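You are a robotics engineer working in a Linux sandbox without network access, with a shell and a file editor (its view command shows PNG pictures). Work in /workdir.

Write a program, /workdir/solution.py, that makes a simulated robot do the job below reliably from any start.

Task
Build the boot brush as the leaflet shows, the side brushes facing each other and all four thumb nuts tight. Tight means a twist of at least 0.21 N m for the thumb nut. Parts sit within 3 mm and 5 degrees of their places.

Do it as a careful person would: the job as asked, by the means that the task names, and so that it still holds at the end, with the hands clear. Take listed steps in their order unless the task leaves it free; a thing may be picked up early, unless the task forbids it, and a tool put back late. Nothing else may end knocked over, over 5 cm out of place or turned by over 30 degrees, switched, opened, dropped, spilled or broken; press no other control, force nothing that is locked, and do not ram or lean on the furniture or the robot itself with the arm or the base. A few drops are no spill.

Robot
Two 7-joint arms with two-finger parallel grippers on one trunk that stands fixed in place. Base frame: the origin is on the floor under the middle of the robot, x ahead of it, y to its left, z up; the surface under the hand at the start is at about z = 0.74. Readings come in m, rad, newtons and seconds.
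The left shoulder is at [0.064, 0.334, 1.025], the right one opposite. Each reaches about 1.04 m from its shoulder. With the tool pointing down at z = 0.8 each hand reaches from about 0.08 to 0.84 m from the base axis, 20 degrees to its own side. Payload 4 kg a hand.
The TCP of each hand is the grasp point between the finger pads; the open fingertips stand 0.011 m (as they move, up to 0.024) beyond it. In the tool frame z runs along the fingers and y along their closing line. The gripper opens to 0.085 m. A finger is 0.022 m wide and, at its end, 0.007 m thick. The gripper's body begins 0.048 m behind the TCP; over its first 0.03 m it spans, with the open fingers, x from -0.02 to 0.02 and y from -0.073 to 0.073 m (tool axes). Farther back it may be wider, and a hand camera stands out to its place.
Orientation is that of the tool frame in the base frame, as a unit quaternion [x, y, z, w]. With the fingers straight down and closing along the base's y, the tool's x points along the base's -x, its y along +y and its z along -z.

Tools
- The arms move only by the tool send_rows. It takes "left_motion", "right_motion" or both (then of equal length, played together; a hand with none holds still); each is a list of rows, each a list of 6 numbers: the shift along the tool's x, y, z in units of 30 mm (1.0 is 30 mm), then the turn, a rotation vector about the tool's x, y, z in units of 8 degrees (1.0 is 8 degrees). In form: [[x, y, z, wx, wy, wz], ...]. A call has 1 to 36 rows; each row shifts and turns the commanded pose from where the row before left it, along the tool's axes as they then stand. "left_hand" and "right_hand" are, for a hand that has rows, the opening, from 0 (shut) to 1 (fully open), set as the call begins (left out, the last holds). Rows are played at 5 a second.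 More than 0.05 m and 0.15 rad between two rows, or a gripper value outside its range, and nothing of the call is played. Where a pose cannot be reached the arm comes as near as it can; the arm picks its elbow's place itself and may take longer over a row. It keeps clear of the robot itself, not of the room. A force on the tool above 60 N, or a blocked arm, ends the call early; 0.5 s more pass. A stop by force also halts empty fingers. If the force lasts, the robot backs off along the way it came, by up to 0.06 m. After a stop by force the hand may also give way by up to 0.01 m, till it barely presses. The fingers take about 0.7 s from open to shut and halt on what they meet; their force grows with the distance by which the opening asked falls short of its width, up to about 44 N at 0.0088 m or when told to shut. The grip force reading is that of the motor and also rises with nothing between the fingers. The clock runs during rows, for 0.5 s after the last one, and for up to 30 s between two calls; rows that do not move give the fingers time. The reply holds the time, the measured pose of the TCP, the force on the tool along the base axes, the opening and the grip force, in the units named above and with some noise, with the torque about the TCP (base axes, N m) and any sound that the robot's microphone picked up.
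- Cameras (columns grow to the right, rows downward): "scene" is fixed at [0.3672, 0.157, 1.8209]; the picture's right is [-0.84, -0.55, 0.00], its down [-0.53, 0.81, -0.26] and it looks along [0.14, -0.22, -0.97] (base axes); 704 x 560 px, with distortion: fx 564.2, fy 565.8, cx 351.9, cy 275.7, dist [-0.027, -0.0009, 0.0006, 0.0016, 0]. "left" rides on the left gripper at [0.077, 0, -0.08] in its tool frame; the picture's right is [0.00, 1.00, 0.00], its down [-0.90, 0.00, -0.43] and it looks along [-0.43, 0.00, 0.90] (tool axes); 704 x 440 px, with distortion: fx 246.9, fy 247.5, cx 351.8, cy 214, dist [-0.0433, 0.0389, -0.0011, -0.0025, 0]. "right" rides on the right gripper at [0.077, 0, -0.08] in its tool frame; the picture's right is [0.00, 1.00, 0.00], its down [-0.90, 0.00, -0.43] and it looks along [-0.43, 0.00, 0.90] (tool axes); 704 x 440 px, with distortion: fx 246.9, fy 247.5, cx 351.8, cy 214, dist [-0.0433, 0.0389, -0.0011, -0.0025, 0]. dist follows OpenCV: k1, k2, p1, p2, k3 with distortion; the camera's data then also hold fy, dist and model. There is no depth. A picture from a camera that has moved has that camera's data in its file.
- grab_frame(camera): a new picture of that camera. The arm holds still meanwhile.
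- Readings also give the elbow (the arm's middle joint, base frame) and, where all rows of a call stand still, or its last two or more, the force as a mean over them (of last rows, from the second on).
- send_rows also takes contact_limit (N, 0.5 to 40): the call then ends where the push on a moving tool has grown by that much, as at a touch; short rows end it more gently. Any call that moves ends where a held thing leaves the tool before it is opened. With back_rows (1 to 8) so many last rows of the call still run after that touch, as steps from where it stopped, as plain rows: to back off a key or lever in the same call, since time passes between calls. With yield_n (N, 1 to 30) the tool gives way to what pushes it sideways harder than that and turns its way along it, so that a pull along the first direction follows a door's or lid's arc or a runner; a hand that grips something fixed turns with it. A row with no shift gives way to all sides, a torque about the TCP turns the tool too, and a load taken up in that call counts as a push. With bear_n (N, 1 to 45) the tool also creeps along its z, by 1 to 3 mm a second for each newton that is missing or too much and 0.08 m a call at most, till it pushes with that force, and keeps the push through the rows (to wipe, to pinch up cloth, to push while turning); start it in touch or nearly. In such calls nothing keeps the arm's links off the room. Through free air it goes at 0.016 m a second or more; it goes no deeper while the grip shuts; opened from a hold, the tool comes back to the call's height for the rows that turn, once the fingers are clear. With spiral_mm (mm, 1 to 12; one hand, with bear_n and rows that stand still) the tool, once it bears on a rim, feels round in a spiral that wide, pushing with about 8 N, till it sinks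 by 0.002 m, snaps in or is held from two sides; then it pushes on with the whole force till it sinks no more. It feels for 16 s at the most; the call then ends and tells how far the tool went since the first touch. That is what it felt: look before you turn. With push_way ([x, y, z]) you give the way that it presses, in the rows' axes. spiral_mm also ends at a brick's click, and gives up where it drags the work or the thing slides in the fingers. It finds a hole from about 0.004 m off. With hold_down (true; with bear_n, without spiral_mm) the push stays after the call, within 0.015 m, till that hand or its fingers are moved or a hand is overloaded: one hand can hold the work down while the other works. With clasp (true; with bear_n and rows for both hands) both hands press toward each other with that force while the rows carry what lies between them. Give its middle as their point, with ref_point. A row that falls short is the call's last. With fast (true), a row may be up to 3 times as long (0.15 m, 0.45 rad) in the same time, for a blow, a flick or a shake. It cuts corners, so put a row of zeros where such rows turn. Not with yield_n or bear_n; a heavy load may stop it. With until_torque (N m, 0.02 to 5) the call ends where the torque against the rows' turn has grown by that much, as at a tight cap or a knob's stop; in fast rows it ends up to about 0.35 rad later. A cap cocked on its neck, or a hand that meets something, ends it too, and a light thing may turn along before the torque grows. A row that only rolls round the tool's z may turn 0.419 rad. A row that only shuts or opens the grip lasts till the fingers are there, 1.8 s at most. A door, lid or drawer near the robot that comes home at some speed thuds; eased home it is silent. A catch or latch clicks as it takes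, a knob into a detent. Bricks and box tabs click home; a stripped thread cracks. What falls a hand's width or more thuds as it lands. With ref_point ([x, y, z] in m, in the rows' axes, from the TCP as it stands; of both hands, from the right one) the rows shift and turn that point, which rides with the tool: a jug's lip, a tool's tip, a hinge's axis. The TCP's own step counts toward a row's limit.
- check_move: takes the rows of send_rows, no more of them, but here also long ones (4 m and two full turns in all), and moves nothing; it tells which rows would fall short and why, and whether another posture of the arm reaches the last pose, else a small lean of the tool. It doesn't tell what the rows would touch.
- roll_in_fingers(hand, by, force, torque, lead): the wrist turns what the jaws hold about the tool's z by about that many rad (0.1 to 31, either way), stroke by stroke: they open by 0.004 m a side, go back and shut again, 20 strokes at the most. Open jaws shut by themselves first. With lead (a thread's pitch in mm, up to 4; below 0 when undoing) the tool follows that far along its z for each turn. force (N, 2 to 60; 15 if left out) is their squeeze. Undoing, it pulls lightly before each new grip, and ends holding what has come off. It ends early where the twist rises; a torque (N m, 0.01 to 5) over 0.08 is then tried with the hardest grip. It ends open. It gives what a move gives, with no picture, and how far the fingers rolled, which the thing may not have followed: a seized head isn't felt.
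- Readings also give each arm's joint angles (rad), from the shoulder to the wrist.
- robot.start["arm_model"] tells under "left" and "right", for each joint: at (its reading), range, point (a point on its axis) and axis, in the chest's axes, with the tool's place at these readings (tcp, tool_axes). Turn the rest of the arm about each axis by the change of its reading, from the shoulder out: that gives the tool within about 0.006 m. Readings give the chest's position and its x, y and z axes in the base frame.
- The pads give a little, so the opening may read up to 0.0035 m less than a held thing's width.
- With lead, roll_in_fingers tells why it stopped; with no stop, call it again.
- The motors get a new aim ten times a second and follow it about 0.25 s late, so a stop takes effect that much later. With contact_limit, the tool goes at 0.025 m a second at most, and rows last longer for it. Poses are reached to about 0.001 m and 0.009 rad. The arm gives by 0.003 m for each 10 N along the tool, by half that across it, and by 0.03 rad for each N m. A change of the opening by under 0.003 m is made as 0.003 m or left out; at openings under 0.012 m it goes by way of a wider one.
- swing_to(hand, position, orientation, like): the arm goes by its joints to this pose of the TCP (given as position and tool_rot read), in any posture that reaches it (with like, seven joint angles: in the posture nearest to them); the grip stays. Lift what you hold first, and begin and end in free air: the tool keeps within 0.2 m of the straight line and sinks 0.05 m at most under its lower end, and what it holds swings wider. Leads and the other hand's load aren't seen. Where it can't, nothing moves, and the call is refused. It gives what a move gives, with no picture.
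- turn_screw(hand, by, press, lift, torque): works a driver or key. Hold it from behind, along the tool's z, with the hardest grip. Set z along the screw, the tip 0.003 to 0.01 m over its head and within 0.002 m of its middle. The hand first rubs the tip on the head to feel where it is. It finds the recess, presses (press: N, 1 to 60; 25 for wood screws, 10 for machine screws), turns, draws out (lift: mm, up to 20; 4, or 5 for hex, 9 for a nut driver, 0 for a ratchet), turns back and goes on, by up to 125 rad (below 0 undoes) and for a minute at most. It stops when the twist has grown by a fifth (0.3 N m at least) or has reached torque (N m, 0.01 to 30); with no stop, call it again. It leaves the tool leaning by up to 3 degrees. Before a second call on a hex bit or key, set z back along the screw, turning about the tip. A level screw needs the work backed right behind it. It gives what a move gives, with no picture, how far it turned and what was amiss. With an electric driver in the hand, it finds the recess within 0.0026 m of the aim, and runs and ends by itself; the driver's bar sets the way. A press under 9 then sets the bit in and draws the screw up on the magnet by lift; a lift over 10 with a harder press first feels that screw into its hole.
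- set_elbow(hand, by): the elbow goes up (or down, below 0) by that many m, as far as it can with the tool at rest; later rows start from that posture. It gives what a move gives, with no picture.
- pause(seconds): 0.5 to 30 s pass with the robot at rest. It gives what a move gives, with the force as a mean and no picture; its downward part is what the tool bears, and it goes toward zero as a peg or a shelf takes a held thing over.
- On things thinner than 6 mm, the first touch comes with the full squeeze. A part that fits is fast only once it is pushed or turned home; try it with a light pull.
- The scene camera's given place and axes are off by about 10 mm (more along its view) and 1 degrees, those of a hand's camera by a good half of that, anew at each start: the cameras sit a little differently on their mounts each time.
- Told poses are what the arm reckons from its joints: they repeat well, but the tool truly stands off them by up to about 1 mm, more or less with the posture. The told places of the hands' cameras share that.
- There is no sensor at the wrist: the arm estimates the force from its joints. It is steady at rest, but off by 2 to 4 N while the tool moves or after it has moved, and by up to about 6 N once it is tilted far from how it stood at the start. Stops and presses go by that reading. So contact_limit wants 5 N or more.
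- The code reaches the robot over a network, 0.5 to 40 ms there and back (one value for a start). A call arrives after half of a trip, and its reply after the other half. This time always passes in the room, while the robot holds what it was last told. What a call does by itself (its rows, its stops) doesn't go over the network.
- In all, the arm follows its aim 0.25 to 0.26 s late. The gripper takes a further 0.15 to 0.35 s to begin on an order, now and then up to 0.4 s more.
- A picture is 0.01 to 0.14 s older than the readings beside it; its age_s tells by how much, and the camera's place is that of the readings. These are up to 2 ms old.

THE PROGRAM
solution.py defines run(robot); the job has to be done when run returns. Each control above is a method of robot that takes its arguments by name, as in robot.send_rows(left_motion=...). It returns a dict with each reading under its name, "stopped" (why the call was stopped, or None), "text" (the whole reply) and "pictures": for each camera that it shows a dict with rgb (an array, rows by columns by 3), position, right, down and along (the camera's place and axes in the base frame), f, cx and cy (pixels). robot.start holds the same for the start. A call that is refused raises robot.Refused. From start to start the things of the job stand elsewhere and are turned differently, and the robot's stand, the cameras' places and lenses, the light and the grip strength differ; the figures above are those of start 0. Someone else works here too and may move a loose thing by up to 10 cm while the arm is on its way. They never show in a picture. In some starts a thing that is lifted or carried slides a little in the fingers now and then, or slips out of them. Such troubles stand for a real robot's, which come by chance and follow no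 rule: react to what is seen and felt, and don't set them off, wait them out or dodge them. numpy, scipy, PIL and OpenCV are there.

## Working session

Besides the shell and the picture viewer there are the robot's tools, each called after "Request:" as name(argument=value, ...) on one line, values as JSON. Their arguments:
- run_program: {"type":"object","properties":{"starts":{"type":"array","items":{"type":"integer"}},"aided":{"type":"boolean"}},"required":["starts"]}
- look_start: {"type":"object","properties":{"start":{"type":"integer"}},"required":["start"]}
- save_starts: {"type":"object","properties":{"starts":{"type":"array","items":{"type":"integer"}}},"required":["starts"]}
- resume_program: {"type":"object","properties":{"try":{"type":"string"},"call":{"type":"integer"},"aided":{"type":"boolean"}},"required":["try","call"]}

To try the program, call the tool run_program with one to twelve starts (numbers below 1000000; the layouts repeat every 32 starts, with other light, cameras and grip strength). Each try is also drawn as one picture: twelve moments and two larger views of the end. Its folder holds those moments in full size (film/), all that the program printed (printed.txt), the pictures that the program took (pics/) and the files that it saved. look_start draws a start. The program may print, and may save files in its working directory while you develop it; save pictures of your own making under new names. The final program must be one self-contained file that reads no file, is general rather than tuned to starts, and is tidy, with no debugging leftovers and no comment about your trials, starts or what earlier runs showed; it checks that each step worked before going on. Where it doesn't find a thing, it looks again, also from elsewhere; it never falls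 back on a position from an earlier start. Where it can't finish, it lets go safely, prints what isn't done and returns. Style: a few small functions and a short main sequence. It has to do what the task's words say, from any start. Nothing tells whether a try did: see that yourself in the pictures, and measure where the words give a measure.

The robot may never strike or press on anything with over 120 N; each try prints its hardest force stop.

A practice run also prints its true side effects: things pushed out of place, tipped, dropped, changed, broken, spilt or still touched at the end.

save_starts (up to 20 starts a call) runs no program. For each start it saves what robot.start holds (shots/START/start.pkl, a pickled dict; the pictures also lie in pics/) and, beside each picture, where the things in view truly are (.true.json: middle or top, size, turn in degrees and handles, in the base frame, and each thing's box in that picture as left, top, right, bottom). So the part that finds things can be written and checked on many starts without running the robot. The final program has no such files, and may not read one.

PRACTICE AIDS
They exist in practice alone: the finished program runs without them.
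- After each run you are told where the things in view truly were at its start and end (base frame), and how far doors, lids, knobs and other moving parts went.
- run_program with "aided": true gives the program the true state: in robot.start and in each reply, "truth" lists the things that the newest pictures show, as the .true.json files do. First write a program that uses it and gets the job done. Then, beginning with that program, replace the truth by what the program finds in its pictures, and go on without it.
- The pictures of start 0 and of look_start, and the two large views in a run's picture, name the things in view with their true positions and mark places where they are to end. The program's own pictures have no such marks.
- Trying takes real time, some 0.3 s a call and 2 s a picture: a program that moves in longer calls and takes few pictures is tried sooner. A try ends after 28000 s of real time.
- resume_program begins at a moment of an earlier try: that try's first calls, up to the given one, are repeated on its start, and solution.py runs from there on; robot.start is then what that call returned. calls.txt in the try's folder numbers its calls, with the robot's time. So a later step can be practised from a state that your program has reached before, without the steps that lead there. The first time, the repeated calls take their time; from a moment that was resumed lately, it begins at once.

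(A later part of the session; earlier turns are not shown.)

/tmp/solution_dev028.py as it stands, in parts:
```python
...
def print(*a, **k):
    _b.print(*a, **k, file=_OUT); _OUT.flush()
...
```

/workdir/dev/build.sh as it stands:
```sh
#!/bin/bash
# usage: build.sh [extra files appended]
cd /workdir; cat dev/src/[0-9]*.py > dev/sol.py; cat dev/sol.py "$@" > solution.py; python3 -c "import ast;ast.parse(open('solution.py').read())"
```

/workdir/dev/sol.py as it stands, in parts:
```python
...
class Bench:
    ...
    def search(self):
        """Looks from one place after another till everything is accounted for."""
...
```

```bash
cd /workdir; sed -n '/== 10 thumb nut (fitted)/,$p' runs/048_start413/log.txt | cut -c1-200 | tail -45
```

```text
== 10 thumb nut (fitted)
    #257 t507 r 2 {'right_hand': 0.447} p[ 465.5 -201.2  897.1] w37.2 F[-0.3  0.3 -2.7]     
  refit_base [v71 cpu0.5] seat moved [-0.41 -0.   -0.18] [-0.17 -0.08 -0.12] edges 0.73 0.65
  nut_height [v71 cpu0.8] to go 8.0 edges 0.5 true-est [0.34 0.19 0.23] yaw -41.0 tilt 0
    #259 t510 r 2 {'contact_limit': 10} p[ 465.6 -201.   865. ] w37.2 F[0.  1.  1.5]     
    #260 t575 r roll_in_fingers {'by': 31, 'force': 15, 'torque': 0.35, 'lead': 1.25} p[ 465.3 -201.5  860.9] w44.1 F[ 1.1  0.1 -2.6]   16.581  
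    #261 t636 r roll_in_fingers {'by': 31, 'force': 15, 'torque': 0.35, 'lead': 1.25} p[ 465.2 -201.   858.3] w44.1 F[-0.9  1.1 -0.9]   12.566  
    #262 t689 r roll_in_fingers {'by': 31, 'force': 15, 'torque': 0.35, 'lead': 1.25} p[ 465.4 -201.5  856.7] w44.1 F[-0.9  0.9 -1.7] STOP the twist at the wrist rose to the torque asked for  8.762  
    #263 t690 r 5 {'right_hand': 0.541} p[ 465.4 -201.5  856.7] w47.3 F[-0.8  0.8 -1.6]     
    #264 t691 r 2  p[ 465.4 -201.2  892.7] w47.3 F[-0.6  1.1  0.6]     
  refit_base [v72 cpu0.5] seat moved [-0.1   0.18 -0.57] [ 0.14  0.03 -0.22] edges 0.72 0.82
  nut_height SETBACK forced: a thumb nut is not seen on its post
  fit_part SETBACK forced: a thumb nut is not seen on its post
Setback: forced: a thumb nut is not seen on its post.
== recover
    #266 t693 r 2  p[ 465.4 -201.   913. ] w47.3 F[ 0.7  1.  -0.7]     
    #267 t702 r 36 {'right_hand': 1.0} p[ 501.3 -108.3  940. ] w85.3 F[-1.1  1.6  0.7]     
    #268 t703 r 3 {'right_hand': 1.0} p[ 502.  -105.9  940.3] w85.3 F[-2.3  1.5  1.1]     
  place_base [v73 cpu0.8] True edges 0.71 [-0.3  -0.43  0.  ] [0.  0.  0.1]
  track_down thumb nut [ 465.81 -201.23  828.84] h-10.66 s0.00 at [ 465.81 -201.23  837.09]
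    #270 t706 r 7 {'right_hand': 1.0} p[ 438.3 -191.5  897.7] w85.3 F[-0.9  0.6 -0.4]     
    #272 t710 r 15 {'right_hand': 1.0} p[ 472.9 -172.9  897.5] w85.3 F[-2.1  0.4 -0.5]     
    #274 t713 r 15 {'right_hand': 1.0} p[ 495.6 -206.6  897.6] w85.3 F[-1.6  2.  -1.7]     
    #276 t717 r 15 {'right_hand': 1.0} p[ 462.4 -230.2  897.8] w85.3 F[-1.   1.7 -1.6]     
  locate [v77 cpu2.6] thumb nut [ 465.78 -201.32  829.01] h-1.39 s1.80 foot 88.8 upright False true-est [ 0.48  0.31 -0.25] yaw -61.0 tilt 0
  track_down [v77 cpu3.9] True fitted 10->11
== 10 thumb nut (fitted)
    #278 t724 r 13 {'right_hand': 0.447} p[ 465.1 -202.7  897.7] w38.0 F[ 0.3  0.1 -0.2]     
  refit_base [v78 cpu0.5] seat moved [-0.42  0.17 -0.26] [ 0.02  0.12 -0.12] edges 0.69 0.67
  nut_height [v78 cpu0.7] to go 0.5 edges 0.85 true-est [ 0.92  0.12 -0.15] yaw -61.0 tilt 0
    #280 t727 r 3 {'contact_limit': 10} p[ 465.  -201.1  856.8] w38.0 F[-0.6  1.7  0.1]     
    #281 t739 r roll_in_fingers {'by': 31, 'force': 15, 'torque': 0.35, 'lead': 1.25} p[ 464.6 -200.9  857. ] w44.7 F[-0.5  0.5  0. ] STOP the twist at the wrist rose to the torque asked for  0.017  
    #282 t741 r 5 {'right_hand': 0.541} p[ 464.6 -200.9  857. ] w44.7 F[-0.5  0.6  0. ]     
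    #283 t742 r 2  p[ 464.7 -200.8  893.3] w44.7 F[-1.2  1.7  0. ]     
  refit_base [v79 cpu0.5] seat moved [-0.15  0.13 -0.51] [ 0.03  0.14 -0.12] edges 0.71 0.66
  nut_height [v79 cpu0.7] to go 0.5 edges 0.82 true-est [0.71 0.44 0.04] yaw -61.0 tilt 0
== 11 thumb nut
== 12 thumb nut
== 13 thumb nut
    #285 t743 r 2  p[ 464.8 -201.1  913.4] w44.7 F[-2.3  1.2 -0.6]     
    #286 t746 r 13  p[ 480.  -529.3 1049.6] w44.7 F[-3.   0.3 -0.6]     
The boot brush is built.
END sim 746.5 real 776.9173641204834
```

```bash
cd /workdir; python3 - <<'EOF'
import re,glob,numpy as np
R=[]
for f in sorted(glob.glob('runs/0[2-4]*/log.txt')):
    for l in open(f):
        m=re.search(r'nut_height \[v(\d+).*to go ([-\d.]+) edges ([\d.]+)',l)
        if m: R.append((float(m[3]),float(m[2]),f.split('/')[1],m[1]))
a=np.array([r[:2] for r in R]); print(len(R))
for name,sel in (('up',a[:,1]>4),('down',a[:,1]<=4)): print(name,sel.sum(),np.percentile(a[sel,0],(0,2,10,50,90)).round(2),np.percentile(a[sel,1],(0,2,50,98,100)).round(1))
print(sorted(R)[:12])
EOF
```

```text
247
up 119 [0.24 0.26 0.3  0.44 0.53] [6.2 6.7 7.5 9.  9.6]
down 128 [0.68 0.74 0.78 0.83 0.9 ] [-1.2 -1.  -0.   1.6  2.2]
[(0.24, 7.6, '028_start303', '72'), (0.26, 7.4, '030_start340', '136'), (0.26, 7.5, '024_start263', '100'), (0.27, 7.4, '024_start259', '85'), (0.27, 7.6, '024_start278', '74'), (0.27, 7.6, '030_start350', '75'), (0.29, 7.1, '028_start303', '93'), (0.29, 7.6, '030_start348', '82'), (0.3, 6.8, '024_start260', '81'), (0.3, 7.1, '030_start348', '89'), (0.3, 7.3, '030_start339', '88'), (0.3, 7.4, '028_start300', '81')]
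```

```bash
cd /workdir; bash dev/build.sh; cp solution.py dev/clean_v8.py; cp -r dev/src dev/src_v8; diff dev/clean_v7.py solution.py; awk 'length>140' solution.py | wc -l; grep -nE "truth|open\(|pickle" solution.py
```

```text
1477,1478c1477,1479
<         for number, seat in seats.items():
<             if kind.coincides(frame, seat, 2.5 * MM, 4 * DEG):
---
>         depths = (0, THREAD / 2, THREAD) if kind is NUT else (0,)       # a nut may have gone down its thread
>         for (number, seat), depth in product(seats.items(), depths):
>             if kind.coincides(frame, raised(seat, -depth * MM), 2.5 * MM, 4 * DEG):
1904a1906
>     hand.grip(NUT.width + 2 * PICK_GAP)
0
```

Request:
run_program(starts=[424,425,426,427,428,429,430,431,432,433,434,435])

```text
start 424: the program ran to its end; ended at 1497 s after 425 calls; force stops 0; side effects: none; picture: runs/049_start424/film.png
truly, at the start (base frame, m): boot brush base middle [0.676, 0.003, 0.79], turned 96.0 degrees; sole brush middle [0.623, 0.45, 0.759], turned 56.0 degrees; sole brush middle [0.57, 0.264, 0.759], turned -68.0 degrees; sole brush middle [0.766, 0.336, 0.759], turned 31.0 degrees; mud bar middle [0.873, 0.227, 0.771], turned -71.0 degrees; side brush middle [0.721, 0.207, 0.76], turned -90.0 degrees; side brush middle [0.726, -0.211, 0.76], turned 78.0 degrees; post spacer middle [0.755, -0.338, 0.757], turned 23.0 degrees; post spacer middle [0.605, -0.452, 0.757], turned -148.0 degrees; post spacer middle [0.628, -0.296, 0.757], turned 30.0 degrees; post spacer middle [0.737, -0.289, 0.757], turned 154.0 degrees; thumb nut middle [0.683, -0.366, 0.748], turned -28.0 degrees; thumb nut middle [0.599, -0.198, 0.748], turned 37.0 degrees; thumb nut middle [0.889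, -0.018, 0.748], turned -11.0 degrees; thumb nut middle [1.007, -0.305, 0.748], turned -57.0 degrees
truly, at the end (base frame, m): boot brush base middle [0.609, 0.03, 0.79], turned 95.0 degrees; sole brush middle [0.653, 0.033, 0.773], turned 95.0 degrees; sole brush middle [0.592, 0.028, 0.773], turned -85.0 degrees; sole brush middle [0.53, 0.023, 0.773], turned -85.0 degrees; mud bar middle [0.705, 0.037, 0.777], turned -85.0 degrees; side brush middle [0.592, 0.115, 0.809], turned -85.0 degrees; side brush middle [0.605, -0.057, 0.809], turned 95.0 degrees; post spacer middle [0.65, 0.134, 0.771], turned 131.0 degrees; post spacer middle [0.547, -0.076, 0.771], turned -114.0 degrees; post spacer middle [0.53, 0.124, 0.771], turned 50.0 degrees; post spacer middle [0.666, -0.066, 0.771], turned -155.0 degrees; thumb nut middle [0.65, 0.133, 0.837], turned -12.0 degrees; thumb nut middle [0.666, -0.066, 0.837], turned 25.0 degrees; thumb nut middle [0.53, 0.124, 0.837], turned 20.0 degrees; thumb nut middle [0.546, -0.076, 0.837], turned 17.0 degrees
The boot brush is built.

start 425: the program ran to its end; ended at 1390 s after 355 calls; force stops 0; side effects: none; picture: runs/049_start425/film.png
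truly, at the start (base frame, m): boot brush base middle [0.598, 0.0, 0.79], turned -90.0 degrees; sole brush middle [0.45, 0.204, 0.759], turned -48.0 degrees; sole brush middle [0.547, 0.327, 0.759], turned -84.0 degrees; sole brush middle [0.648, 0.423, 0.759], turned -119.0 degrees; mud bar middle [0.755, 0.271, 0.771], turned -62.0 degrees; side brush middle [0.611, 0.206, 0.76], turned -90.0 degrees; side brush middle [0.665, -0.222, 0.76], turned -115.0 degrees; post spacer middle [0.762, 0.036, 0.757], turned 178.0 degrees; post spacer middle [0.578, -0.342, 0.757], turned 166.0 degrees; post spacer middle [0.833, -0.246, 0.757], turned 138.0 degrees; post spacer middle [0.769, -0.343, 0.757], turned -67.0 degrees; thumb nut middle [0.431, -0.242, 0.748], turned -93.0 degrees; thumb nut middle [0.431, -0.14, 0.748], turned -180.0 degrees; thumb nut middle [0.534, -0.449, 0.748], turned -70.0 degrees; thumb nut middle [0.506, -0.173, 0.748], turned 159.0 degrees
truly, at the end (base frame, m): boot brush base middle [0.599, 0.0, 0.79], turned -90.0 degrees; sole brush middle [0.556, 0.0, 0.773], turned -90.0 degrees; sole brush middle [0.68, 0.0, 0.773], turned -90.0 degrees; sole brush middle [0.618, 0.0, 0.773], turned 90.0 degrees; mud bar middle [0.503, 0.0, 0.777], turned -90.0 degrees; side brush middle [0.611, 0.086, 0.809], turned -90.0 degrees; side brush middle [0.611, -0.086, 0.809], turned 90.0 degrees; post spacer middle [0.67, 0.101, 0.771], turned -79.0 degrees; post spacer middle [0.55, -0.1, 0.771], turned -179.0 degrees; post spacer middle [0.67, -0.1, 0.771], turned -101.0 degrees; post spacer middle [0.55, 0.101, 0.771], turned -6.0 degrees; thumb nut middle [0.55, 0.1, 0.837], turned -98.0 degrees; thumb nut middle [0.67, -0.1, 0.837], turned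 162.0 degrees; thumb nut middle [0.55, -0.1, 0.837], turned -71.0 degrees; thumb nut middle [0.67, 0.1, 0.837], turned 154.0 degrees
The boot brush is built.

start 426: the program ran to its end; ended at 1696 s after 422 calls; force stops 0; side effects: none; picture: runs/049_start426/film.png
truly, at the start (base frame, m): boot brush base middle [0.63, 0.089, 0.79], turned -1.0 degrees; sole brush middle [0.434, 0.43, 0.759], turned -160.0 degrees; sole brush middle [0.577, 0.386, 0.759], turned -164.0 degrees; sole brush middle [0.837, 0.353, 0.759], turned -68.0 degrees; mud bar middle [0.68, 0.368, 0.771], turned -86.0 degrees; side brush middle [0.564, 0.273, 0.76], turned 94.0 degrees; side brush middle [0.663, -0.142, 0.76], turned 84.0 degrees; post spacer middle [0.423, -0.064, 0.757], turned 121.0 degrees; post spacer middle [0.675, -0.3, 0.757], turned 164.0 degrees; post spacer middle [0.508, -0.289, 0.757], turned 84.0 degrees; post spacer middle [0.385, -0.004, 0.757], turned -119.0 degrees; thumb nut middle [0.539, -0.401, 0.748], turned -105.0 degrees; thumb nut middle [0.481, -0.177, 0.748], turned -17.0 degrees; thumb nut middle [0.578, -0.32, 0.748], turned -71.0 degrees; thumb nut middle [0.521, -0.122, 0.748], turned 91.0 degrees
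truly, at the end (base frame, m): boot brush base middle [0.6, 0.098, 0.79], turned 0.0 degrees; sole brush middle [0.6, 0.116, 0.773], turned -180.0 degrees; sole brush middle [0.6, 0.054, 0.773], turned -180.0 degrees; sole brush middle [0.6, 0.178, 0.773], turned 0.0 degrees; mud bar middle [0.601, 0.002, 0.777], turned 0.0 degrees; side brush middle [0.686, 0.109, 0.809], turned -180.0 degrees; side brush middle [0.514, 0.108, 0.809], turned 0.0 degrees; post spacer middle [0.5, 0.049, 0.771], turned 121.0 degrees; post spacer middle [0.7, 0.17, 0.771], turned 114.0 degrees; post spacer middle [0.7, 0.049, 0.771], turned -104.0 degrees; thumb nut middle [0.7, 0.17, 0.837], turned -77.0 degrees; thumb nut middle [0.5, 0.049, 0.837], turned -30.0 degrees; thumb nut middle [0.5, 0.169, 0.837], turned -56.0 degrees; thumb nut middle [0.7, 0.05, 0.837], turned 93.0 degrees; bar block middle [0.679, 0.368, 0.753], turned 4.0 degrees
The boot brush is built.

start 427: the program ran to its end; ended at 1504 s after 401 calls; force stops 0; side effects: none; picture: runs/049_start427/film.png
truly, at the start (base frame, m): boot brush base middle [0.598, 0.05, 0.79], turned -90.0 degrees; sole brush middle [0.616, 0.329, 0.759], turned 73.0 degrees; sole brush middle [0.818, 0.354, 0.759], turned -97.0 degrees; sole brush middle [0.535, 0.495, 0.759], turned -154.0 degrees; mud bar middle [0.728, 0.384, 0.771], turned -85.0 degrees; side brush middle [0.605, 0.221, 0.76], turned -92.0 degrees; side brush middle [0.513, -0.134, 0.76], turned -96.0 degrees; post spacer middle [0.671, -0.296, 0.757], turned -41.0 degrees; post spacer middle [0.756, -0.343, 0.757], turned 109.0 degrees; post spacer middle [0.467, -0.313, 0.757], turned 163.0 degrees; post spacer middle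 [0.505, -0.231, 0.757], turned -171.0 degrees; thumb nut middle [0.66, -0.2, 0.748], turned 134.0 degrees; thumb nut middle [0.52, -0.352, 0.748], turned -66.0 degrees; thumb nut middle [0.725, -0.129, 0.748], turned -108.0 degrees; thumb nut middle [0.731, -0.229, 0.748], turned 120.0 degrees
truly, at the end (base frame, m): boot brush base middle [0.599, 0.05, 0.79], turned -90.0 degrees; sole brush middle [0.556, 0.049, 0.773], turned -90.0 degrees; sole brush middle [0.679, 0.05, 0.773], turned -90.0 degrees; sole brush middle [0.617, 0.05, 0.773], turned 90.0 degrees; mud bar middle [0.503, 0.05, 0.777], turned -90.0 degrees; side brush middle [0.611, 0.136, 0.809], turned -90.0 degrees; side brush middle [0.611, -0.036, 0.809], turned 90.0 degrees; post spacer middle [0.67, -0.05, 0.771], turned 18.0 degrees; post spacer middle [0.67, 0.15, 0.771], turned -176.0 degrees; post spacer middle [0.55, -0.05, 0.771], turned -129.0 degrees; post spacer middle [0.55, 0.15, 0.771], turned -125.0 degrees; thumb nut middle [0.67, -0.05, 0.837], turned 118.0 degrees; thumb nut middle [0.55, -0.05, 0.837], turned -61.0 degrees; thumb nut middle [0.67, 0.15, 0.837], turned -94.0 degrees; thumb nut middle [0.55, 0.15, 0.837], turned 134.0 degrees; bar block middle [0.727, 0.384, 0.753], turned 5.0 degrees
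Setback: the sole brush slipped out of the fingers.
The boot brush is built.

start 428: the program ran to its end; ended at 1328 s after 426 calls; force stops 0; side effects: none; picture: runs/049_start428/film.png
truly, at the start (base frame, m): boot brush base middle [0.53, 0.098, 0.79], turned -90.0 degrees; sole brush middle [0.484, 0.518, 0.759], turned -87.0 degrees; sole brush middle [0.425, 0.324, 0.759], turned -87.0 degrees; sole brush middle [0.607, 0.45, 0.759], turned -61.0 degrees; mud bar middle [0.776, 0.348, 0.771], turned -118.0 degrees; side brush middle [0.588, 0.296, 0.76], turned 86.0 degrees; side brush middle [0.577, -0.117, 0.76], turned 91.0 degrees; post spacer middle [0.446, -0.193, 0.757], turned -42.0 degrees; post spacer middle [0.783, -0.179, 0.757], turned -26.0 degrees; post spacer middle [0.369, 0.039, 0.757], turned 18.0 degrees; post spacer middle [0.404, -0.337, 0.757], turned -172.0 degrees; thumb nut middle [0.485, -0.247, 0.748], turned -78.0 degrees; thumb nut middle [0.803, -0.047, 0.748], turned -121.0 degrees; thumb nut middle [0.57, -0.222, 0.748], turned -73.0 degrees; thumb nut middle [0.531, -0.362, 0.748], turned 135.0 degrees
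truly, at the end (base frame, m): boot brush base middle [0.53, 0.098, 0.79], turned -90.0 degrees; sole brush middle [0.549, 0.098, 0.773], turned 90.0 degrees; sole brush middle [0.611, 0.097, 0.773], turned -90.0 degrees; sole brush middle [0.487, 0.098, 0.773], turned -90.0 degrees; mud bar middle [0.435, 0.099, 0.777], turned -90.0 degrees; side brush middle [0.542, 0.012, 0.809], turned 90.0 degrees; side brush middle [0.541, 0.184, 0.809], turned -90.0 degrees; post spacer middle [0.481, -0.002, 0.771], turned -28.0 degrees; post spacer middle [0.602, 0.198, 0.771], turned 17.0 degrees; post spacer middle [0.601, -0.002, 0.771], turned 17.0 degrees; post spacer middle [0.482, 0.198, 0.771], turned -144.0 degrees; thumb nut middle [0.482, 0.198, 0.837], turned -65.0 degrees; thumb nut middle [0.803, -0.047, 0.748], turned -121.0 degrees; thumb nut middle [0.452, 0.03, 0.768], turned 86.0 degrees; thumb nut middle [0.481, -0.002, 0.837], turned 141.0 degrees
Setback: the fingers missed the thumb nut.
Setback: the thumb nut is not on its seat.
Setback: no hand can get at the thumb nut.
Setback: no hand can get at the thumb nut.
Setback: no hand can get at the thumb nut.
Setback: no hand can get at the thumb nut.
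Setback: no hand can get at the thumb nut.
Setback: no hand can get at the thumb nut.
Setback: no hand can get at the thumb nut.
Setback: no hand can get at the thumb nut.
Setback: no hand can get at the thumb nut.
Setback: no hand can get at the thumb nut.
Setback: no hand can get at the thumb nut.
Setback: no hand can get at the thumb nut.
Setback: no hand can get at the thumb nut.
Setback: no hand can get at the thumb nut.
Setback: no hand can get at the thumb nut.
Setback: no hand can get at the thumb nut.
Setback: no hand can get at the thumb nut.
Setback: no hand can get at the thumb nut.
Setback: no hand can get at the thumb nut.
Setback: no hand can get at the thumb nut.
Not fitted or not tight: thumb nut, thumb nut.

start 429: the program ran to its end; ended at 1619 s after 463 calls; force stops 0; side effects: none; picture: runs/049_start429/film.png
truly, at the start (base frame, m): boot brush base middle [0.638, 0.024, 0.79], turned 103.0 degrees; sole brush middle [0.515, 0.294, 0.759], turned -92.0 degrees; sole brush middle [0.582, 0.278, 0.759], turned -84.0 degrees; sole brush middle [0.55, 0.412, 0.759], turned 18.0 degrees; mud bar middle [0.691, 0.282, 0.771], turned -60.0 degrees; side brush middle [0.429, 0.343, 0.76], turned -4.0 degrees; side brush middle [0.607, -0.265, 0.76], turned -149.0 degrees; post spacer middle [0.724, -0.447, 0.757], turned 19.0 degrees; post spacer middle [0.654, -0.383, 0.757], turned 167.0 degrees; post spacer middle [0.757, -0.198, 0.757], turned 20.0 degrees; post spacer middle [0.8, -0.365, 0.757], turned 18.0 degrees; thumb nut middle [0.463, -0.456, 0.748], turned 80.0 degrees; thumb nut middle [0.415, -0.253, 0.748], turned -24.0 degrees; thumb nut middle [0.458, 0.038, 0.748], turned -38.0 degrees; thumb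 nut middle [0.813, -0.237, 0.748], turned -107.0 degrees; bar block middle [0.691, 0.282, 0.753], turned 30.0 degrees
truly, at the end (base frame, m): boot brush base middle [0.615, 0.022, 0.79], turned 105.0 degrees; sole brush middle [0.537, 0.002, 0.773], turned -75.0 degrees; sole brush middle [0.657, 0.033, 0.773], turned -75.0 degrees; sole brush middle [0.597, 0.017, 0.773], turned -75.0 degrees; mud bar middle [0.708, 0.046, 0.777], turned -75.0 degrees; side brush middle [0.582, 0.103, 0.809], turned -75.0 degrees; side brush middle [0.626, -0.064, 0.809], turned 105.0 degrees; post spacer middle [0.636, 0.131, 0.771], turned 94.0 degrees; post spacer middle [0.687, -0.062, 0.771], turned 167.0 degrees; post spacer middle [0.52, 0.1, 0.771], turned 78.0 degrees; post spacer middle [0.571, -0.093, 0.771], turned -13.0 degrees; thumb nut middle [0.687, -0.063, 0.837], turned 76.0 degrees; thumb nut middle [0.52, 0.101, 0.837], turned -14.0 degrees; thumb nut middle [0.636, 0.131, 0.837], turned -72.0 degrees; thumb nut middle [0.571, -0.093, 0.837], turned -142.0 degrees; bar block middle [0.69, 0.281, 0.753], turned 30.0 degrees
Setback: the sole brush slipped out of the fingers.
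Setback: the sole brush slipped out of the fingers.
The boot brush is built.

start 430: the program ran to its end; ended at 1553 s after 439 calls; force stops 0; side effects: none; picture: runs/049_start430/film.png
truly, at the start (base frame, m): boot brush base middle [0.568, -0.052, 0.79], turned -83.0 degrees; sole brush middle [0.465, 0.283, 0.759], turned 93.0 degrees; sole brush middle [0.526, 0.279, 0.759], turned -96.0 degrees; sole brush middle [0.589, 0.262, 0.759], turned -85.0 degrees; mud bar middle [0.663, 0.319, 0.771], turned -88.0 degrees; side brush middle [0.559, 0.138, 0.76], turned 86.0 degrees; side brush middle [0.525, -0.267, 0.76], turned -103.0 degrees; post spacer middle [0.412, -0.378, 0.757], turned 88.0 degrees; post spacer middle [0.397, -0.441, 0.757], turned -143.0 degrees; post spacer middle [0.764, -0.232, 0.757], turned 101.0 degrees; post spacer middle [0.387, -0.177, 0.757], turned 49.0 degrees; thumb nut middle [0.756, -0.058, 0.748], turned -168.0 degrees; thumb nut middle [0.673, -0.425, 0.748], turned -113.0 degrees; thumb nut middle [0.596, -0.386, 0.748], turned 71.0 degrees; thumb nut middle [0.708, -0.255, 0.748], turned 80.0 degrees; bar block middle [0.663, 0.319, 0.753], turned 2.0 degrees
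truly, at the end (base frame, m): boot brush base middle [0.568, -0.052, 0.79], turned -83.0 degrees; sole brush middle [0.525, -0.057, 0.773], turned 97.0 degrees; sole brush middle [0.649, -0.042, 0.773], turned -83.0 degrees; sole brush middle [0.587, -0.05, 0.773], turned -83.0 degrees; mud bar middle [0.473, -0.063, 0.777], turned -83.0 degrees; side brush middle [0.591, -0.136, 0.809], turned 97.0 degrees; side brush middle [0.57, 0.035, 0.809], turned -83.0 degrees; post spacer middle [0.651, -0.142, 0.771], turned 142.0 degrees; post spacer middle [0.508, 0.042, 0.771], turned -104.0 degrees; post spacer middle [0.627, 0.057, 0.771], turned 124.0 degrees; post spacer middle [0.532, -0.157, 0.771], turned 27.0 degrees; thumb nut middle [0.627, 0.056, 0.837], turned 138.0 degrees; thumb nut middle [0.508, 0.042, 0.837], turned -100.0 degrees; thumb nut middle [0.532, -0.157, 0.837], turned 61.0 degrees; thumb nut middle [0.651, -0.142, 0.837], turned 15.0 degrees; bar block middle [0.663, 0.319, 0.753], turned 2.0 degrees
Setback: the sole brush does not keep still.
Setback: the thumb nut slipped out of the fingers.
The boot brush is built.

start 431: the program ran to its end; ended at 1433 s after 364 calls; force stops 0; side effects: none; picture: runs/049_start431/film.png
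truly, at the start (base frame, m): boot brush base middle [0.562, -0.099, 0.79], turned -17.0 degrees; sole brush middle [0.443, 0.327, 0.759], turned 49.0 degrees; sole brush middle [0.554, 0.233, 0.759], turned -119.0 degrees; sole brush middle [0.421, 0.165, 0.759], turned 80.0 degrees; mud bar middle [0.744, 0.147, 0.771], turned -89.0 degrees; side brush middle [0.561, 0.097, 0.76], turned -92.0 degrees; side brush middle [0.558, -0.351, 0.76], turned -89.0 degrees; post spacer middle [0.375, -0.123, 0.757], turned 40.0 degrees; post spacer middle [0.428, -0.419, 0.757], turned -4.0 degrees; post spacer middle [0.575, -0.472, 0.757], turned 143.0 degrees; post spacer middle [0.528, -0.453, 0.757], turned -153.0 degrees; thumb nut middle [0.452, -0.487, 0.748], turned 88.0 degrees; thumb nut middle [0.627, -0.446, 0.748], turned 177.0 degrees; thumb nut middle [0.397, -0.479, 0.748], turned 111.0 degrees; thumb nut middle [0.731, -0.342, 0.748], turned -48.0 degrees; bar block middle [0.744, 0.147, 0.753], turned 1.0 degrees
truly, at the end (base frame, m): boot brush base middle [0.562, -0.099, 0.79], turned -17.0 degrees; sole brush middle [0.55, -0.141, 0.773], turned -18.0 degrees; sole brush middle [0.587, -0.023, 0.773], turned 163.0 degrees; sole brush middle [0.568, -0.081, 0.773], turned -17.0 degrees; mud bar middle [0.534, -0.19, 0.777], turned -18.0 degrees; side brush middle [0.648, -0.113, 0.809], turned 163.0 degrees; side brush middle [0.484, -0.061, 0.809], turned -18.0 degrees; post spacer middle [0.643, -0.175, 0.771], turned 53.0 degrees; post spacer middle [0.452, -0.115, 0.771], turned -35.0 degrees; post spacer middle [0.679, -0.061, 0.771], turned 170.0 degrees; post spacer middle [0.488, -0.001, 0.771], turned -96.0 degrees; thumb nut middle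 [0.452, -0.115, 0.837], turned 99.0 degrees; thumb nut middle [0.488, -0.001, 0.837], turned -172.0 degrees; thumb nut middle [0.679, -0.061, 0.837], turned 130.0 degrees; thumb nut middle [0.643, -0.175, 0.837], turned -66.0 degrees
Setback: the spacer is not where it should be.
The boot brush is built.

start 432: the program ran to its end; ended at 2012 s after 525 calls; force stops 0; side effects: none; picture: runs/049_start432/film.png
truly, at the start (base frame, m): boot brush base middle [0.559, 0.021, 0.79], turned 1.0 degrees; sole brush middle [0.492, 0.355, 0.759], turned -147.0 degrees; sole brush middle [0.775, 0.113, 0.759], turned 103.0 degrees; sole brush middle [0.697, 0.349, 0.759], turned -54.0 degrees; mud bar middle [0.663, 0.222, 0.771], turned -52.0 degrees; side brush middle [0.504, 0.22, 0.76], turned -79.0 degrees; side brush middle [0.578, -0.182, 0.76], turned -101.0 degrees; post spacer middle [0.729, -0.033, 0.757], turned -174.0 degrees; post spacer middle [0.647, -0.278, 0.757], turned -94.0 degrees; post spacer middle [0.518, -0.353, 0.757], turned 144.0 degrees; post spacer middle [0.72, -0.205, 0.757], turned -3.0 degrees; thumb nut middle [0.796, -0.347, 0.748], turned 84.0 degrees; thumb nut middle [0.813, -0.084, 0.748], turned 79.0 degrees; thumb nut middle [0.612, -0.36, 0.748], turned 174.0 degrees; thumb nut middle [0.686, -0.336, 0.748], turned 3.0 degrees; bar block middle [0.663, 0.222, 0.753], turned 38.0 degrees
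truly, at the end (base frame, m): boot brush base middle [0.559, 0.021, 0.79], turned 1.0 degrees; sole brush middle [0.559, 0.039, 0.773], turned -179.0 degrees; sole brush middle [0.557, 0.101, 0.773], turned 1.0 degrees; sole brush middle [0.561, -0.023, 0.773], turned 2.0 degrees; mud bar middle [0.562, -0.075, 0.777], turned 1.0 degrees; side brush middle [0.645, 0.034, 0.809], turned -179.0 degrees; side brush middle [0.473, 0.031, 0.809], turned 1.0 degrees; post spacer middle [0.658, 0.094, 0.771], turned 158.0 degrees; post spacer middle [0.661, -0.026, 0.771], turned -17.0 degrees; post spacer middle [0.46, -0.03, 0.771], turned 180.0 degrees; thumb nut middle [0.658, 0.094, 0.837], turned 113.0 degrees; thumb nut middle [0.458, 0.09, 0.837], turned 108.0 degrees; thumb nut middle [0.46, -0.03, 0.837], turned 175.0 degrees; thumb nut middle [0.66, -0.025, 0.837], turned -14.0 degrees
Setback: the sole brush slipped out of the fingers.
Setback: the sole brush is not where it should be.
Setback: the sole brush slipped out of the fingers.
Setback: the spacer slipped out of the fingers.
Setback: the spacer does not keep still.
The boot brush is built.

start 433: the program ran to its end; ended at 1438 s after 382 calls; force stops 0; side effects: none; picture: runs/049_start433/film.png
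truly, at the start (base frame, m): boot brush base middle [0.601, -0.005, 0.79], turned 167.0 degrees; sole brush middle [0.428, 0.28, 0.759], turned -75.0 degrees; sole brush middle [0.646, 0.319, 0.759], turned -93.0 degrees; sole brush middle [0.392, 0.142, 0.759], turned -91.0 degrees; mud bar middle [0.789, 0.311, 0.771], turned -108.0 degrees; side brush middle [0.622, 0.196, 0.76], turned -90.0 degrees; side brush middle [0.553, -0.186, 0.76], turned -89.0 degrees; post spacer middle [0.496, -0.362, 0.757], turned 119.0 degrees; post spacer middle [0.388, -0.055, 0.757], turned -159.0 degrees; post spacer middle [0.384, -0.233, 0.757], turned -12.0 degrees; post spacer middle [0.626, -0.248, 0.757], turned -110.0 degrees; thumb nut middle [0.58, -0.427, 0.748], turned -35.0 degrees; thumb nut middle [0.631, -0.36, 0.748], turned -70.0 degrees; thumb nut middle [0.438, -0.434, 0.748], turned 29.0 degrees; thumb nut middle [0.409, -0.283, 0.748], turned -101.0 degrees
truly, at the end (base frame, m): boot brush base middle [0.58, 0.007, 0.79], turned 170.0 degrees; sole brush middle [0.588, 0.05, 0.773], turned -10.0 degrees; sole brush middle [0.566, -0.072, 0.773], turned -10.0 degrees; sole brush middle [0.577, -0.01, 0.773], turned 170.0 degrees; mud bar middle [0.597, 0.101, 0.777], turned -10.0 degrees; side brush middle [0.663, -0.02, 0.809], turned 170.0 degrees; side brush middle [0.493, 0.011, 0.809], turned -10.0 degrees; post spacer middle [0.469, -0.045, 0.771], turned 138.0 degrees; post spacer middle [0.49, 0.072, 0.771], turned -154.0 degrees; post spacer middle [0.687, 0.037, 0.771], turned 8.0 degrees; post spacer middle [0.666, -0.081, 0.771], turned -135.0 degrees; thumb nut middle [0.469, -0.045, 0.837], turned -32.0 degrees; thumb nut middle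 [0.666, -0.081, 0.837], turned -72.0 degrees; thumb nut middle [0.49, 0.073, 0.837], turned 42.0 degrees; thumb nut middle [0.687, 0.037, 0.837], turned -97.0 degrees
Setback: the sole brush is not where it should be.
The boot brush is built.

start 434: the program ran to its end; ended at 1358 s after 354 calls; force stops 0; side effects: none; picture: runs/049_start434/film.png
truly, at the start (base frame, m): boot brush base middle [0.543, -0.068, 0.79], turned -87.0 degrees; sole brush middle [0.431, 0.244, 0.759], turned -3.0 degrees; sole brush middle [0.525, 0.278, 0.759], turned -90.0 degrees; sole brush middle [0.607, 0.313, 0.759], turned -62.0 degrees; mud bar middle [0.753, 0.221, 0.771], turned -118.0 degrees; side brush middle [0.595, 0.118, 0.76], turned -99.0 degrees; side brush middle [0.547, -0.453, 0.76], turned 108.0 degrees; post spacer middle [0.582, -0.268, 0.757], turned 40.0 degrees; post spacer middle [0.64, -0.274, 0.757], turned -48.0 degrees; post spacer middle [0.716, -0.055, 0.757], turned 88.0 degrees; post spacer middle [0.359, -0.246, 0.757], turned 179.0 degrees; thumb nut middle [0.481, -0.275, 0.748], turned -77.0 degrees; thumb nut middle [0.41, -0.284, 0.748], turned 101.0 degrees; thumb nut middle [0.391, -0.188, 0.748], turned -97.0 degrees; thumb nut middle [0.643, -0.329, 0.748], turned -163.0 degrees; bar block middle [0.753, 0.221, 0.753], turned -28.0 degrees
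truly, at the end (base frame, m): boot brush base middle [0.543, -0.068, 0.79], turned -87.0 degrees; sole brush middle [0.562, -0.066, 0.773], turned 93.0 degrees; sole brush middle [0.624, -0.064, 0.773], turned -87.0 degrees; sole brush middle [0.5, -0.07, 0.773], turned -87.0 degrees; mud bar middle [0.448, -0.072, 0.777], turned -87.0 degrees; side brush middle [0.551, 0.019, 0.809], turned -87.0 degrees; side brush middle [0.559, -0.153, 0.809], turned 93.0 degrees; post spacer middle [0.49, 0.03, 0.771], turned 107.0 degrees; post spacer middle [0.499, -0.17, 0.771], turned -21.0 degrees; post spacer middle [0.61, 0.036, 0.771], turned 91.0 degrees; post spacer middle [0.619, -0.164, 0.771], turned 152.0 degrees; thumb nut middle [0.619, -0.164, 0.837], turned -93.0 degrees; thumb nut middle [0.61, 0.035, 0.837], turned 97.0 degrees; thumb nut middle [0.49, 0.03, 0.837], turned -128.0 degrees; thumb nut middle [0.499, -0.17, 0.837], turned -164.0 degrees
The boot brush is built.

start 435: the program ran to its end; ended at 1514 s after 378 calls; force stops 0; side effects: none; picture: runs/049_start435/film.png
truly, at the start (base frame, m): boot brush base middle [0.548, 0.1, 0.79], turned -90.0 degrees; sole brush middle [0.443, 0.316, 0.759], turned -58.0 degrees; sole brush middle [0.728, 0.189, 0.759], turned 111.0 degrees; sole brush middle [0.49, 0.486, 0.759], turned -76.0 degrees; mud bar middle [0.679, 0.449, 0.771], turned -59.0 degrees; side brush middle [0.594, 0.313, 0.76], turned -76.0 degrees; side brush middle [0.482, -0.069, 0.76], turned -89.0 degrees; post spacer middle [0.591, -0.264, 0.757], turned -119.0 degrees; post spacer middle [0.405, -0.139, 0.757], turned -53.0 degrees; post spacer middle [0.496, -0.179, 0.757], turned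 -131.0 degrees; post spacer middle [0.46, -0.317, 0.757], turned -109.0 degrees; thumb nut middle [0.716, -0.168, 0.748], turned -7.0 degrees; thumb nut middle [0.528, -0.348, 0.748], turned -73.0 degrees; thumb nut middle [0.738, 0.002, 0.748], turned 162.0 degrees; thumb nut middle [0.559, -0.176, 0.748], turned -26.0 degrees; bar block middle [0.679, 0.449, 0.753], turned 31.0 degrees
truly, at the end (base frame, m): boot brush base middle [0.549, 0.1, 0.79], turned -90.0 degrees; sole brush middle [0.63, 0.1, 0.773], turned -90.0 degrees; sole brush middle [0.506, 0.1, 0.773], turned 90.0 degrees; sole brush middle [0.567, 0.1, 0.773], turned 90.0 degrees; mud bar middle [0.453, 0.101, 0.777], turned -90.0 degrees; side brush middle [0.56, 0.014, 0.809], turned 90.0 degrees; side brush middle [0.56, 0.186, 0.809], turned -90.0 degrees; post spacer middle [0.62, 0.2, 0.771], turned -74.0 degrees; post spacer middle [0.5, 0.0, 0.771], turned -41.0 degrees; post spacer middle [0.5, 0.2, 0.771], turned -116.0 degrees; post spacer middle [0.62, 0.0, 0.771], turned -35.0 degrees; thumb nut middle [0.5, 0.2, 0.837], turned -7.0 degrees; thumb nut middle [0.5, 0.0, 0.837], turned -63.0 degrees; thumb nut middle [0.62, 0.2, 0.837], turned -139.0 degrees; thumb nut middle [0.62, 0.0, 0.837], turned -26.0 degrees; bar block middle [0.678, 0.449, 0.753], turned 31.0 degrees
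The boot brush is built.
```

```bash
cd /workdir && cmp solution.py dev/clean_v8.py && echo same && wc -l solution.py && ls runs | tail -15 && ls runs/049_start428 && cat runs/049_start428/printed.txt | head -60
```

```text
same
1999 solution.py
046_start423
047_start423
048_start413
049_start424
049_start425
049_start426
049_start427
049_start428
049_start429
049_start430
049_start431
049_start432
049_start433
049_start434
049_start435
calls.txt
film
film.png
pics
printed.txt
solution.py
Setback: the fingers missed the thumb nut.
Setback: the thumb nut is not on its seat.
Setback: no hand can get at the thumb nut.
Setback: no hand can get at the thumb nut.
Setback: no hand can get at the thumb nut.
Setback: no hand can get at the thumb nut.
Setback: no hand can get at the thumb nut.
Setback: no hand can get at the thumb nut.
Setback: no hand can get at the thumb nut.
Setback: no hand can get at the thumb nut.
Setback: no hand can get at the thumb nut.
Setback: no hand can get at the thumb nut.
Setback: no hand can get at the thumb nut.
Setback: no hand can get at the thumb nut.
Setback: no hand can get at the thumb nut.
Setback: no hand can get at the thumb nut.
Setback: no hand can get at the thumb nut.
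Setback: no hand can get at the thumb nut.
Setback: no hand can get at the thumb nut.
Setback: no hand can get at the thumb nut.
Setback: no hand can get at the thumb nut.
Setback: no hand can get at the thumb nut.
Not fitted or not tight: thumb nut, thumb nut.
```

View /workdir/runs/049_start428/film.png

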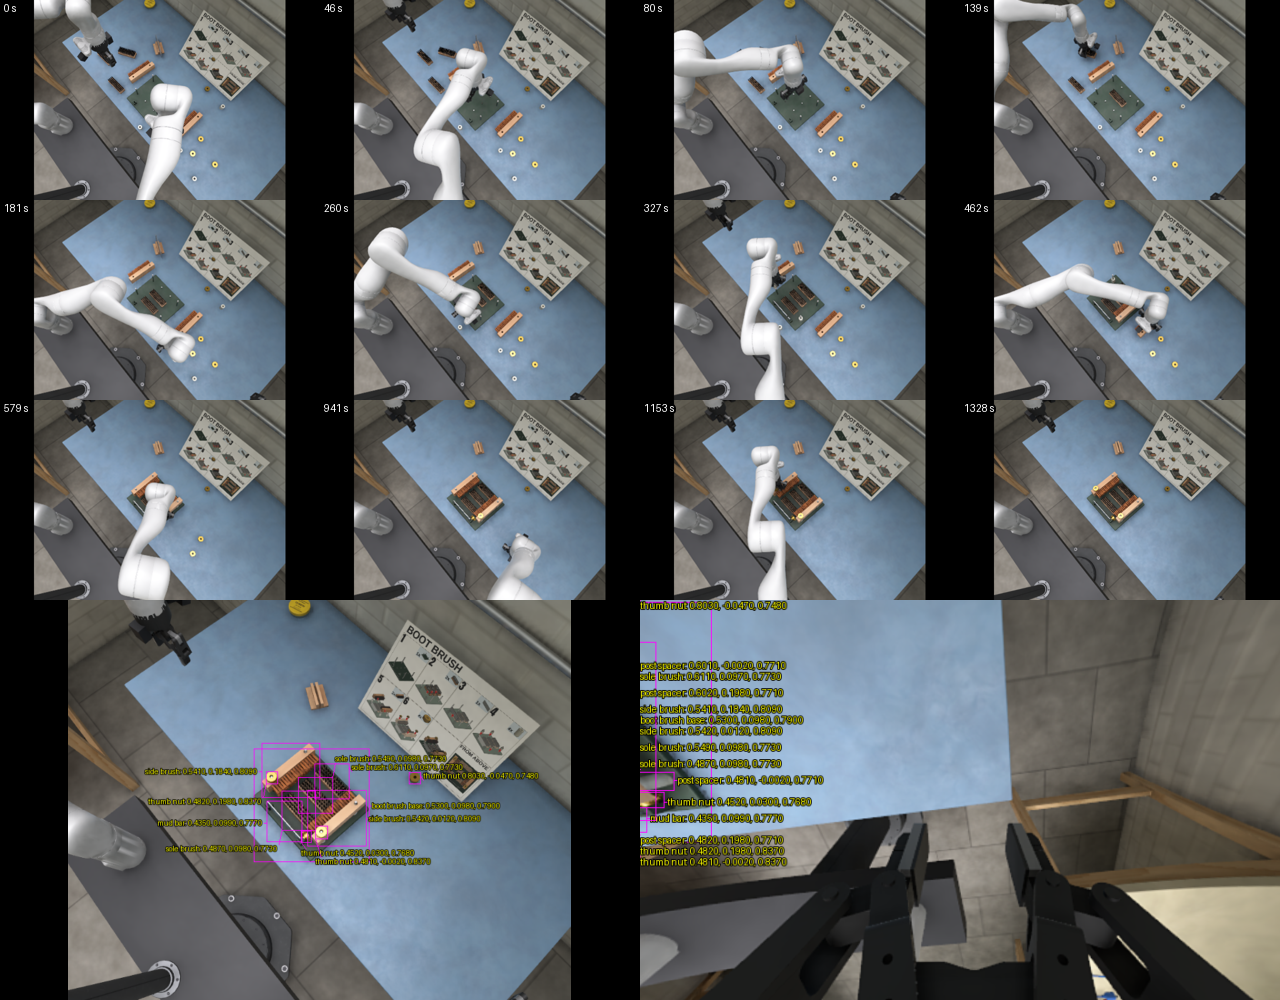

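```bash
cd /workdir && wc -l runs/049_start428/calls.txt && ls runs/049_start428/pics | grep png | tr '\n' ' ' && echo && tail -150 runs/049_start428/calls.txt | cut -c1-170
```

```text
426 runs/049_start428/calls.txt
000_left.png 000_right.png 000_scene.png 006_left.png 008_left.png 012_right.png 014_right.png 017_right.png 019_right.png 022_right.png 024_right.png 027_right.png 029_right.png 034_left.png 036_left.png 039_left.png 041_left.png 044_left.png 046_left.png 049_left.png 052_left.png 059_left.png 061_left.png 068_left.png 071_left.png 074_left.png 081_left.png 083_left.png 091_left.png 093_left.png 097_left.png 108_left.png 111_left.png 114_left.png 120_left.png 122_left.png 130_left.png 132_left.png 135_left.png 141_left.png 143_left.png 158_left.png 160_left.png 163_left.png 169_left.png 171_left.png 178_left.png 181_right.png 185_right.png 191_right.png 194_right.png 200_right.png 202_right.png 206_right.png 211_right.png 213_right.png 220_right.png 222_right.png 225_right.png 231_right.png 233_right.png 239_right.png 243_left.png 246_left.png 251_left.png 253_left.png 261_left.png 263_left.png 266_left.png 272_left.png 274_left.png 282_left.png 290_left.png 293_right.png 296_right.png 306_left.png 309_right.png 311_right.png 313_right.png 316_right.png 318_right.png 321_right.png 326_right.png 328_right.png 335_right.png 337_right.png 350_right.png 352_right.png 355_right.png 360_right.png 362_right.png 370_right.png 374_left.png 376_left.png 378_left.png 380_left.png 382_left.png 385_right.png 388_right.png 394_right.png 396_right.png 403_right.png 405_right.png 415_right.png 419_left.png 422_left.png 425_left.png 428_left.png 431_left.png 434_left.png 438_left.png 441_left.png 444_left.png 447_left.png 450_left.png 453_left.png 456_left.png 459_left.png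 463_left.png 466_left.png 469_left.png 472_left.png 475_left.png 
277 549.4 s grab_frame
278 556.6 s send_rows
279 556.6 s grab_frame
280 559.0 s send_rows
281 561.2 s send_rows
282 561.2 s grab_frame
283 562.5 s send_rows
284 565.3 s send_rows
285 567.2 s send_rows
286 573.5 s send_rows
287 573.6 s grab_frame
288 575.5 s send_rows
289 575.5 s grab_frame
290 577.3 s send_rows
291 579.3 s send_rows
292 580.6 s pause
293 582.5 s send_rows
294 583.5 s send_rows
295 583.5 s grab_frame
296 585.1 s send_rows
297 585.2 s grab_frame
298 587.8 s send_rows
299 652.6 s roll_in_fingers
300 712.0 s roll_in_fingers
301 780.8 s roll_in_fingers
302 846.5 s roll_in_fingers
303 859.3 s roll_in_fingers
304 860.8 s send_rows
305 861.8 s send_rows
306 861.8 s grab_frame
307 865.7 s send_rows
308 865.8 s grab_frame
309 868.1 s send_rows
310 869.8 s send_rows
311 869.8 s grab_frame
312 871.0 s send_rows
313 873.8 s send_rows
314 875.7 s send_rows
315 882.4 s send_rows
316 882.4 s grab_frame
317 884.3 s send_rows
318 884.3 s grab_frame
319 886.2 s send_rows
320 887.1 s send_rows
321 889.1 s send_rows
322 890.4 s pause
323 892.3 s send_rows
324 893.2 s send_rows
325 893.2 s grab_frame
326 894.2 s send_rows
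327 899.6 s send_rows
328 905.6 s send_rows
329 905.6 s grab_frame
330 908.5 s send_rows
331 908.5 s grab_frame
332 912.0 s send_rows
333 912.1 s grab_frame
334 915.6 s send_rows
335 915.6 s grab_frame
336 919.2 s send_rows
337 919.2 s grab_frame
338 929.8 s send_rows
339 933.5 s send_rows
340 933.5 s grab_frame
341 935.8 s send_rows
342 937.0 s send_rows
343 937.0 s grab_frame
344 938.1 s send_rows
345 940.8 s send_rows
346 942.7 s send_rows
347 949.9 s send_rows
348 949.9 s grab_frame
349 951.8 s send_rows
350 951.8 s grab_frame
351 953.7 s send_rows
352 954.6 s send_rows
353 956.4 s send_rows
354 957.7 s pause
355 959.7 s send_rows
356 960.6 s send_rows
357 960.6 s grab_frame
358 962.5 s send_rows
359 962.5 s grab_frame
360 965.0 s send_rows
361 1029.5 s roll_in_fingers
362 1089.2 s roll_in_fingers
363 1152.8 s roll_in_fingers
364 1154.3 s send_rows
365 1155.2 s send_rows
366 1155.2 s grab_frame
367 1162.4 s send_rows
368 1167.7 s send_rows
369 1173.7 s send_rows
370 1173.7 s grab_frame
371 1180.6 s send_rows
372 1181.6 s send_rows
373 1181.6 s grab_frame
374 1188.6 s send_rows
375 1189.6 s send_rows
376 1189.6 s grab_frame
377 1196.4 s send_rows
378 1197.4 s send_rows
379 1197.4 s grab_frame
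380 1204.7 s send_rows
381 1205.6 s send_rows
382 1205.6 s grab_frame
383 1212.5 s send_rows
384 1213.4 s send_rows
385 1213.5 s grab_frame
386 1220.1 s send_rows
387 1221.1 s send_rows
388 1221.1 s grab_frame
389 1228.1 s send_rows
390 1229.0 s send_rows
391 1229.1 s grab_frame
392 1235.7 s send_rows
393 1236.7 s send_rows
394 1236.7 s grab_frame
395 1243.3 s send_rows
396 1244.2 s send_rows
397 1244.3 s grab_frame
398 1251.0 s send_rows
399 1252.0 s send_rows
400 1252.0 s grab_frame
401 1259.0 s send_rows
402 1259.9 s send_rows
403 1260.0 s grab_frame
404 1266.8 s send_rows
405 1267.7 s send_rows
406 1267.8 s grab_frame
407 1274.6 s send_rows
408 1275.6 s send_rows
409 1275.6 s grab_frame
410 1282.4 s send_rows
411 1283.4 s send_rows
412 1283.4 s grab_frame
413 1290.2 s send_rows
414 1291.2 s send_rows
415 1291.2 s grab_frame
416 1298.1 s send_rows
417 1299.1 s send_rows
418 1299.1 s grab_frame
419 1306.0 s send_rows
420 1307.0 s send_rows
421 1307.0 s grab_frame
422 1313.9 s send_rows
423 1314.9 s send_rows
424 1314.9 s grab_frame
425 1322.2 s send_rows
426 1328.1 s send_rows
```

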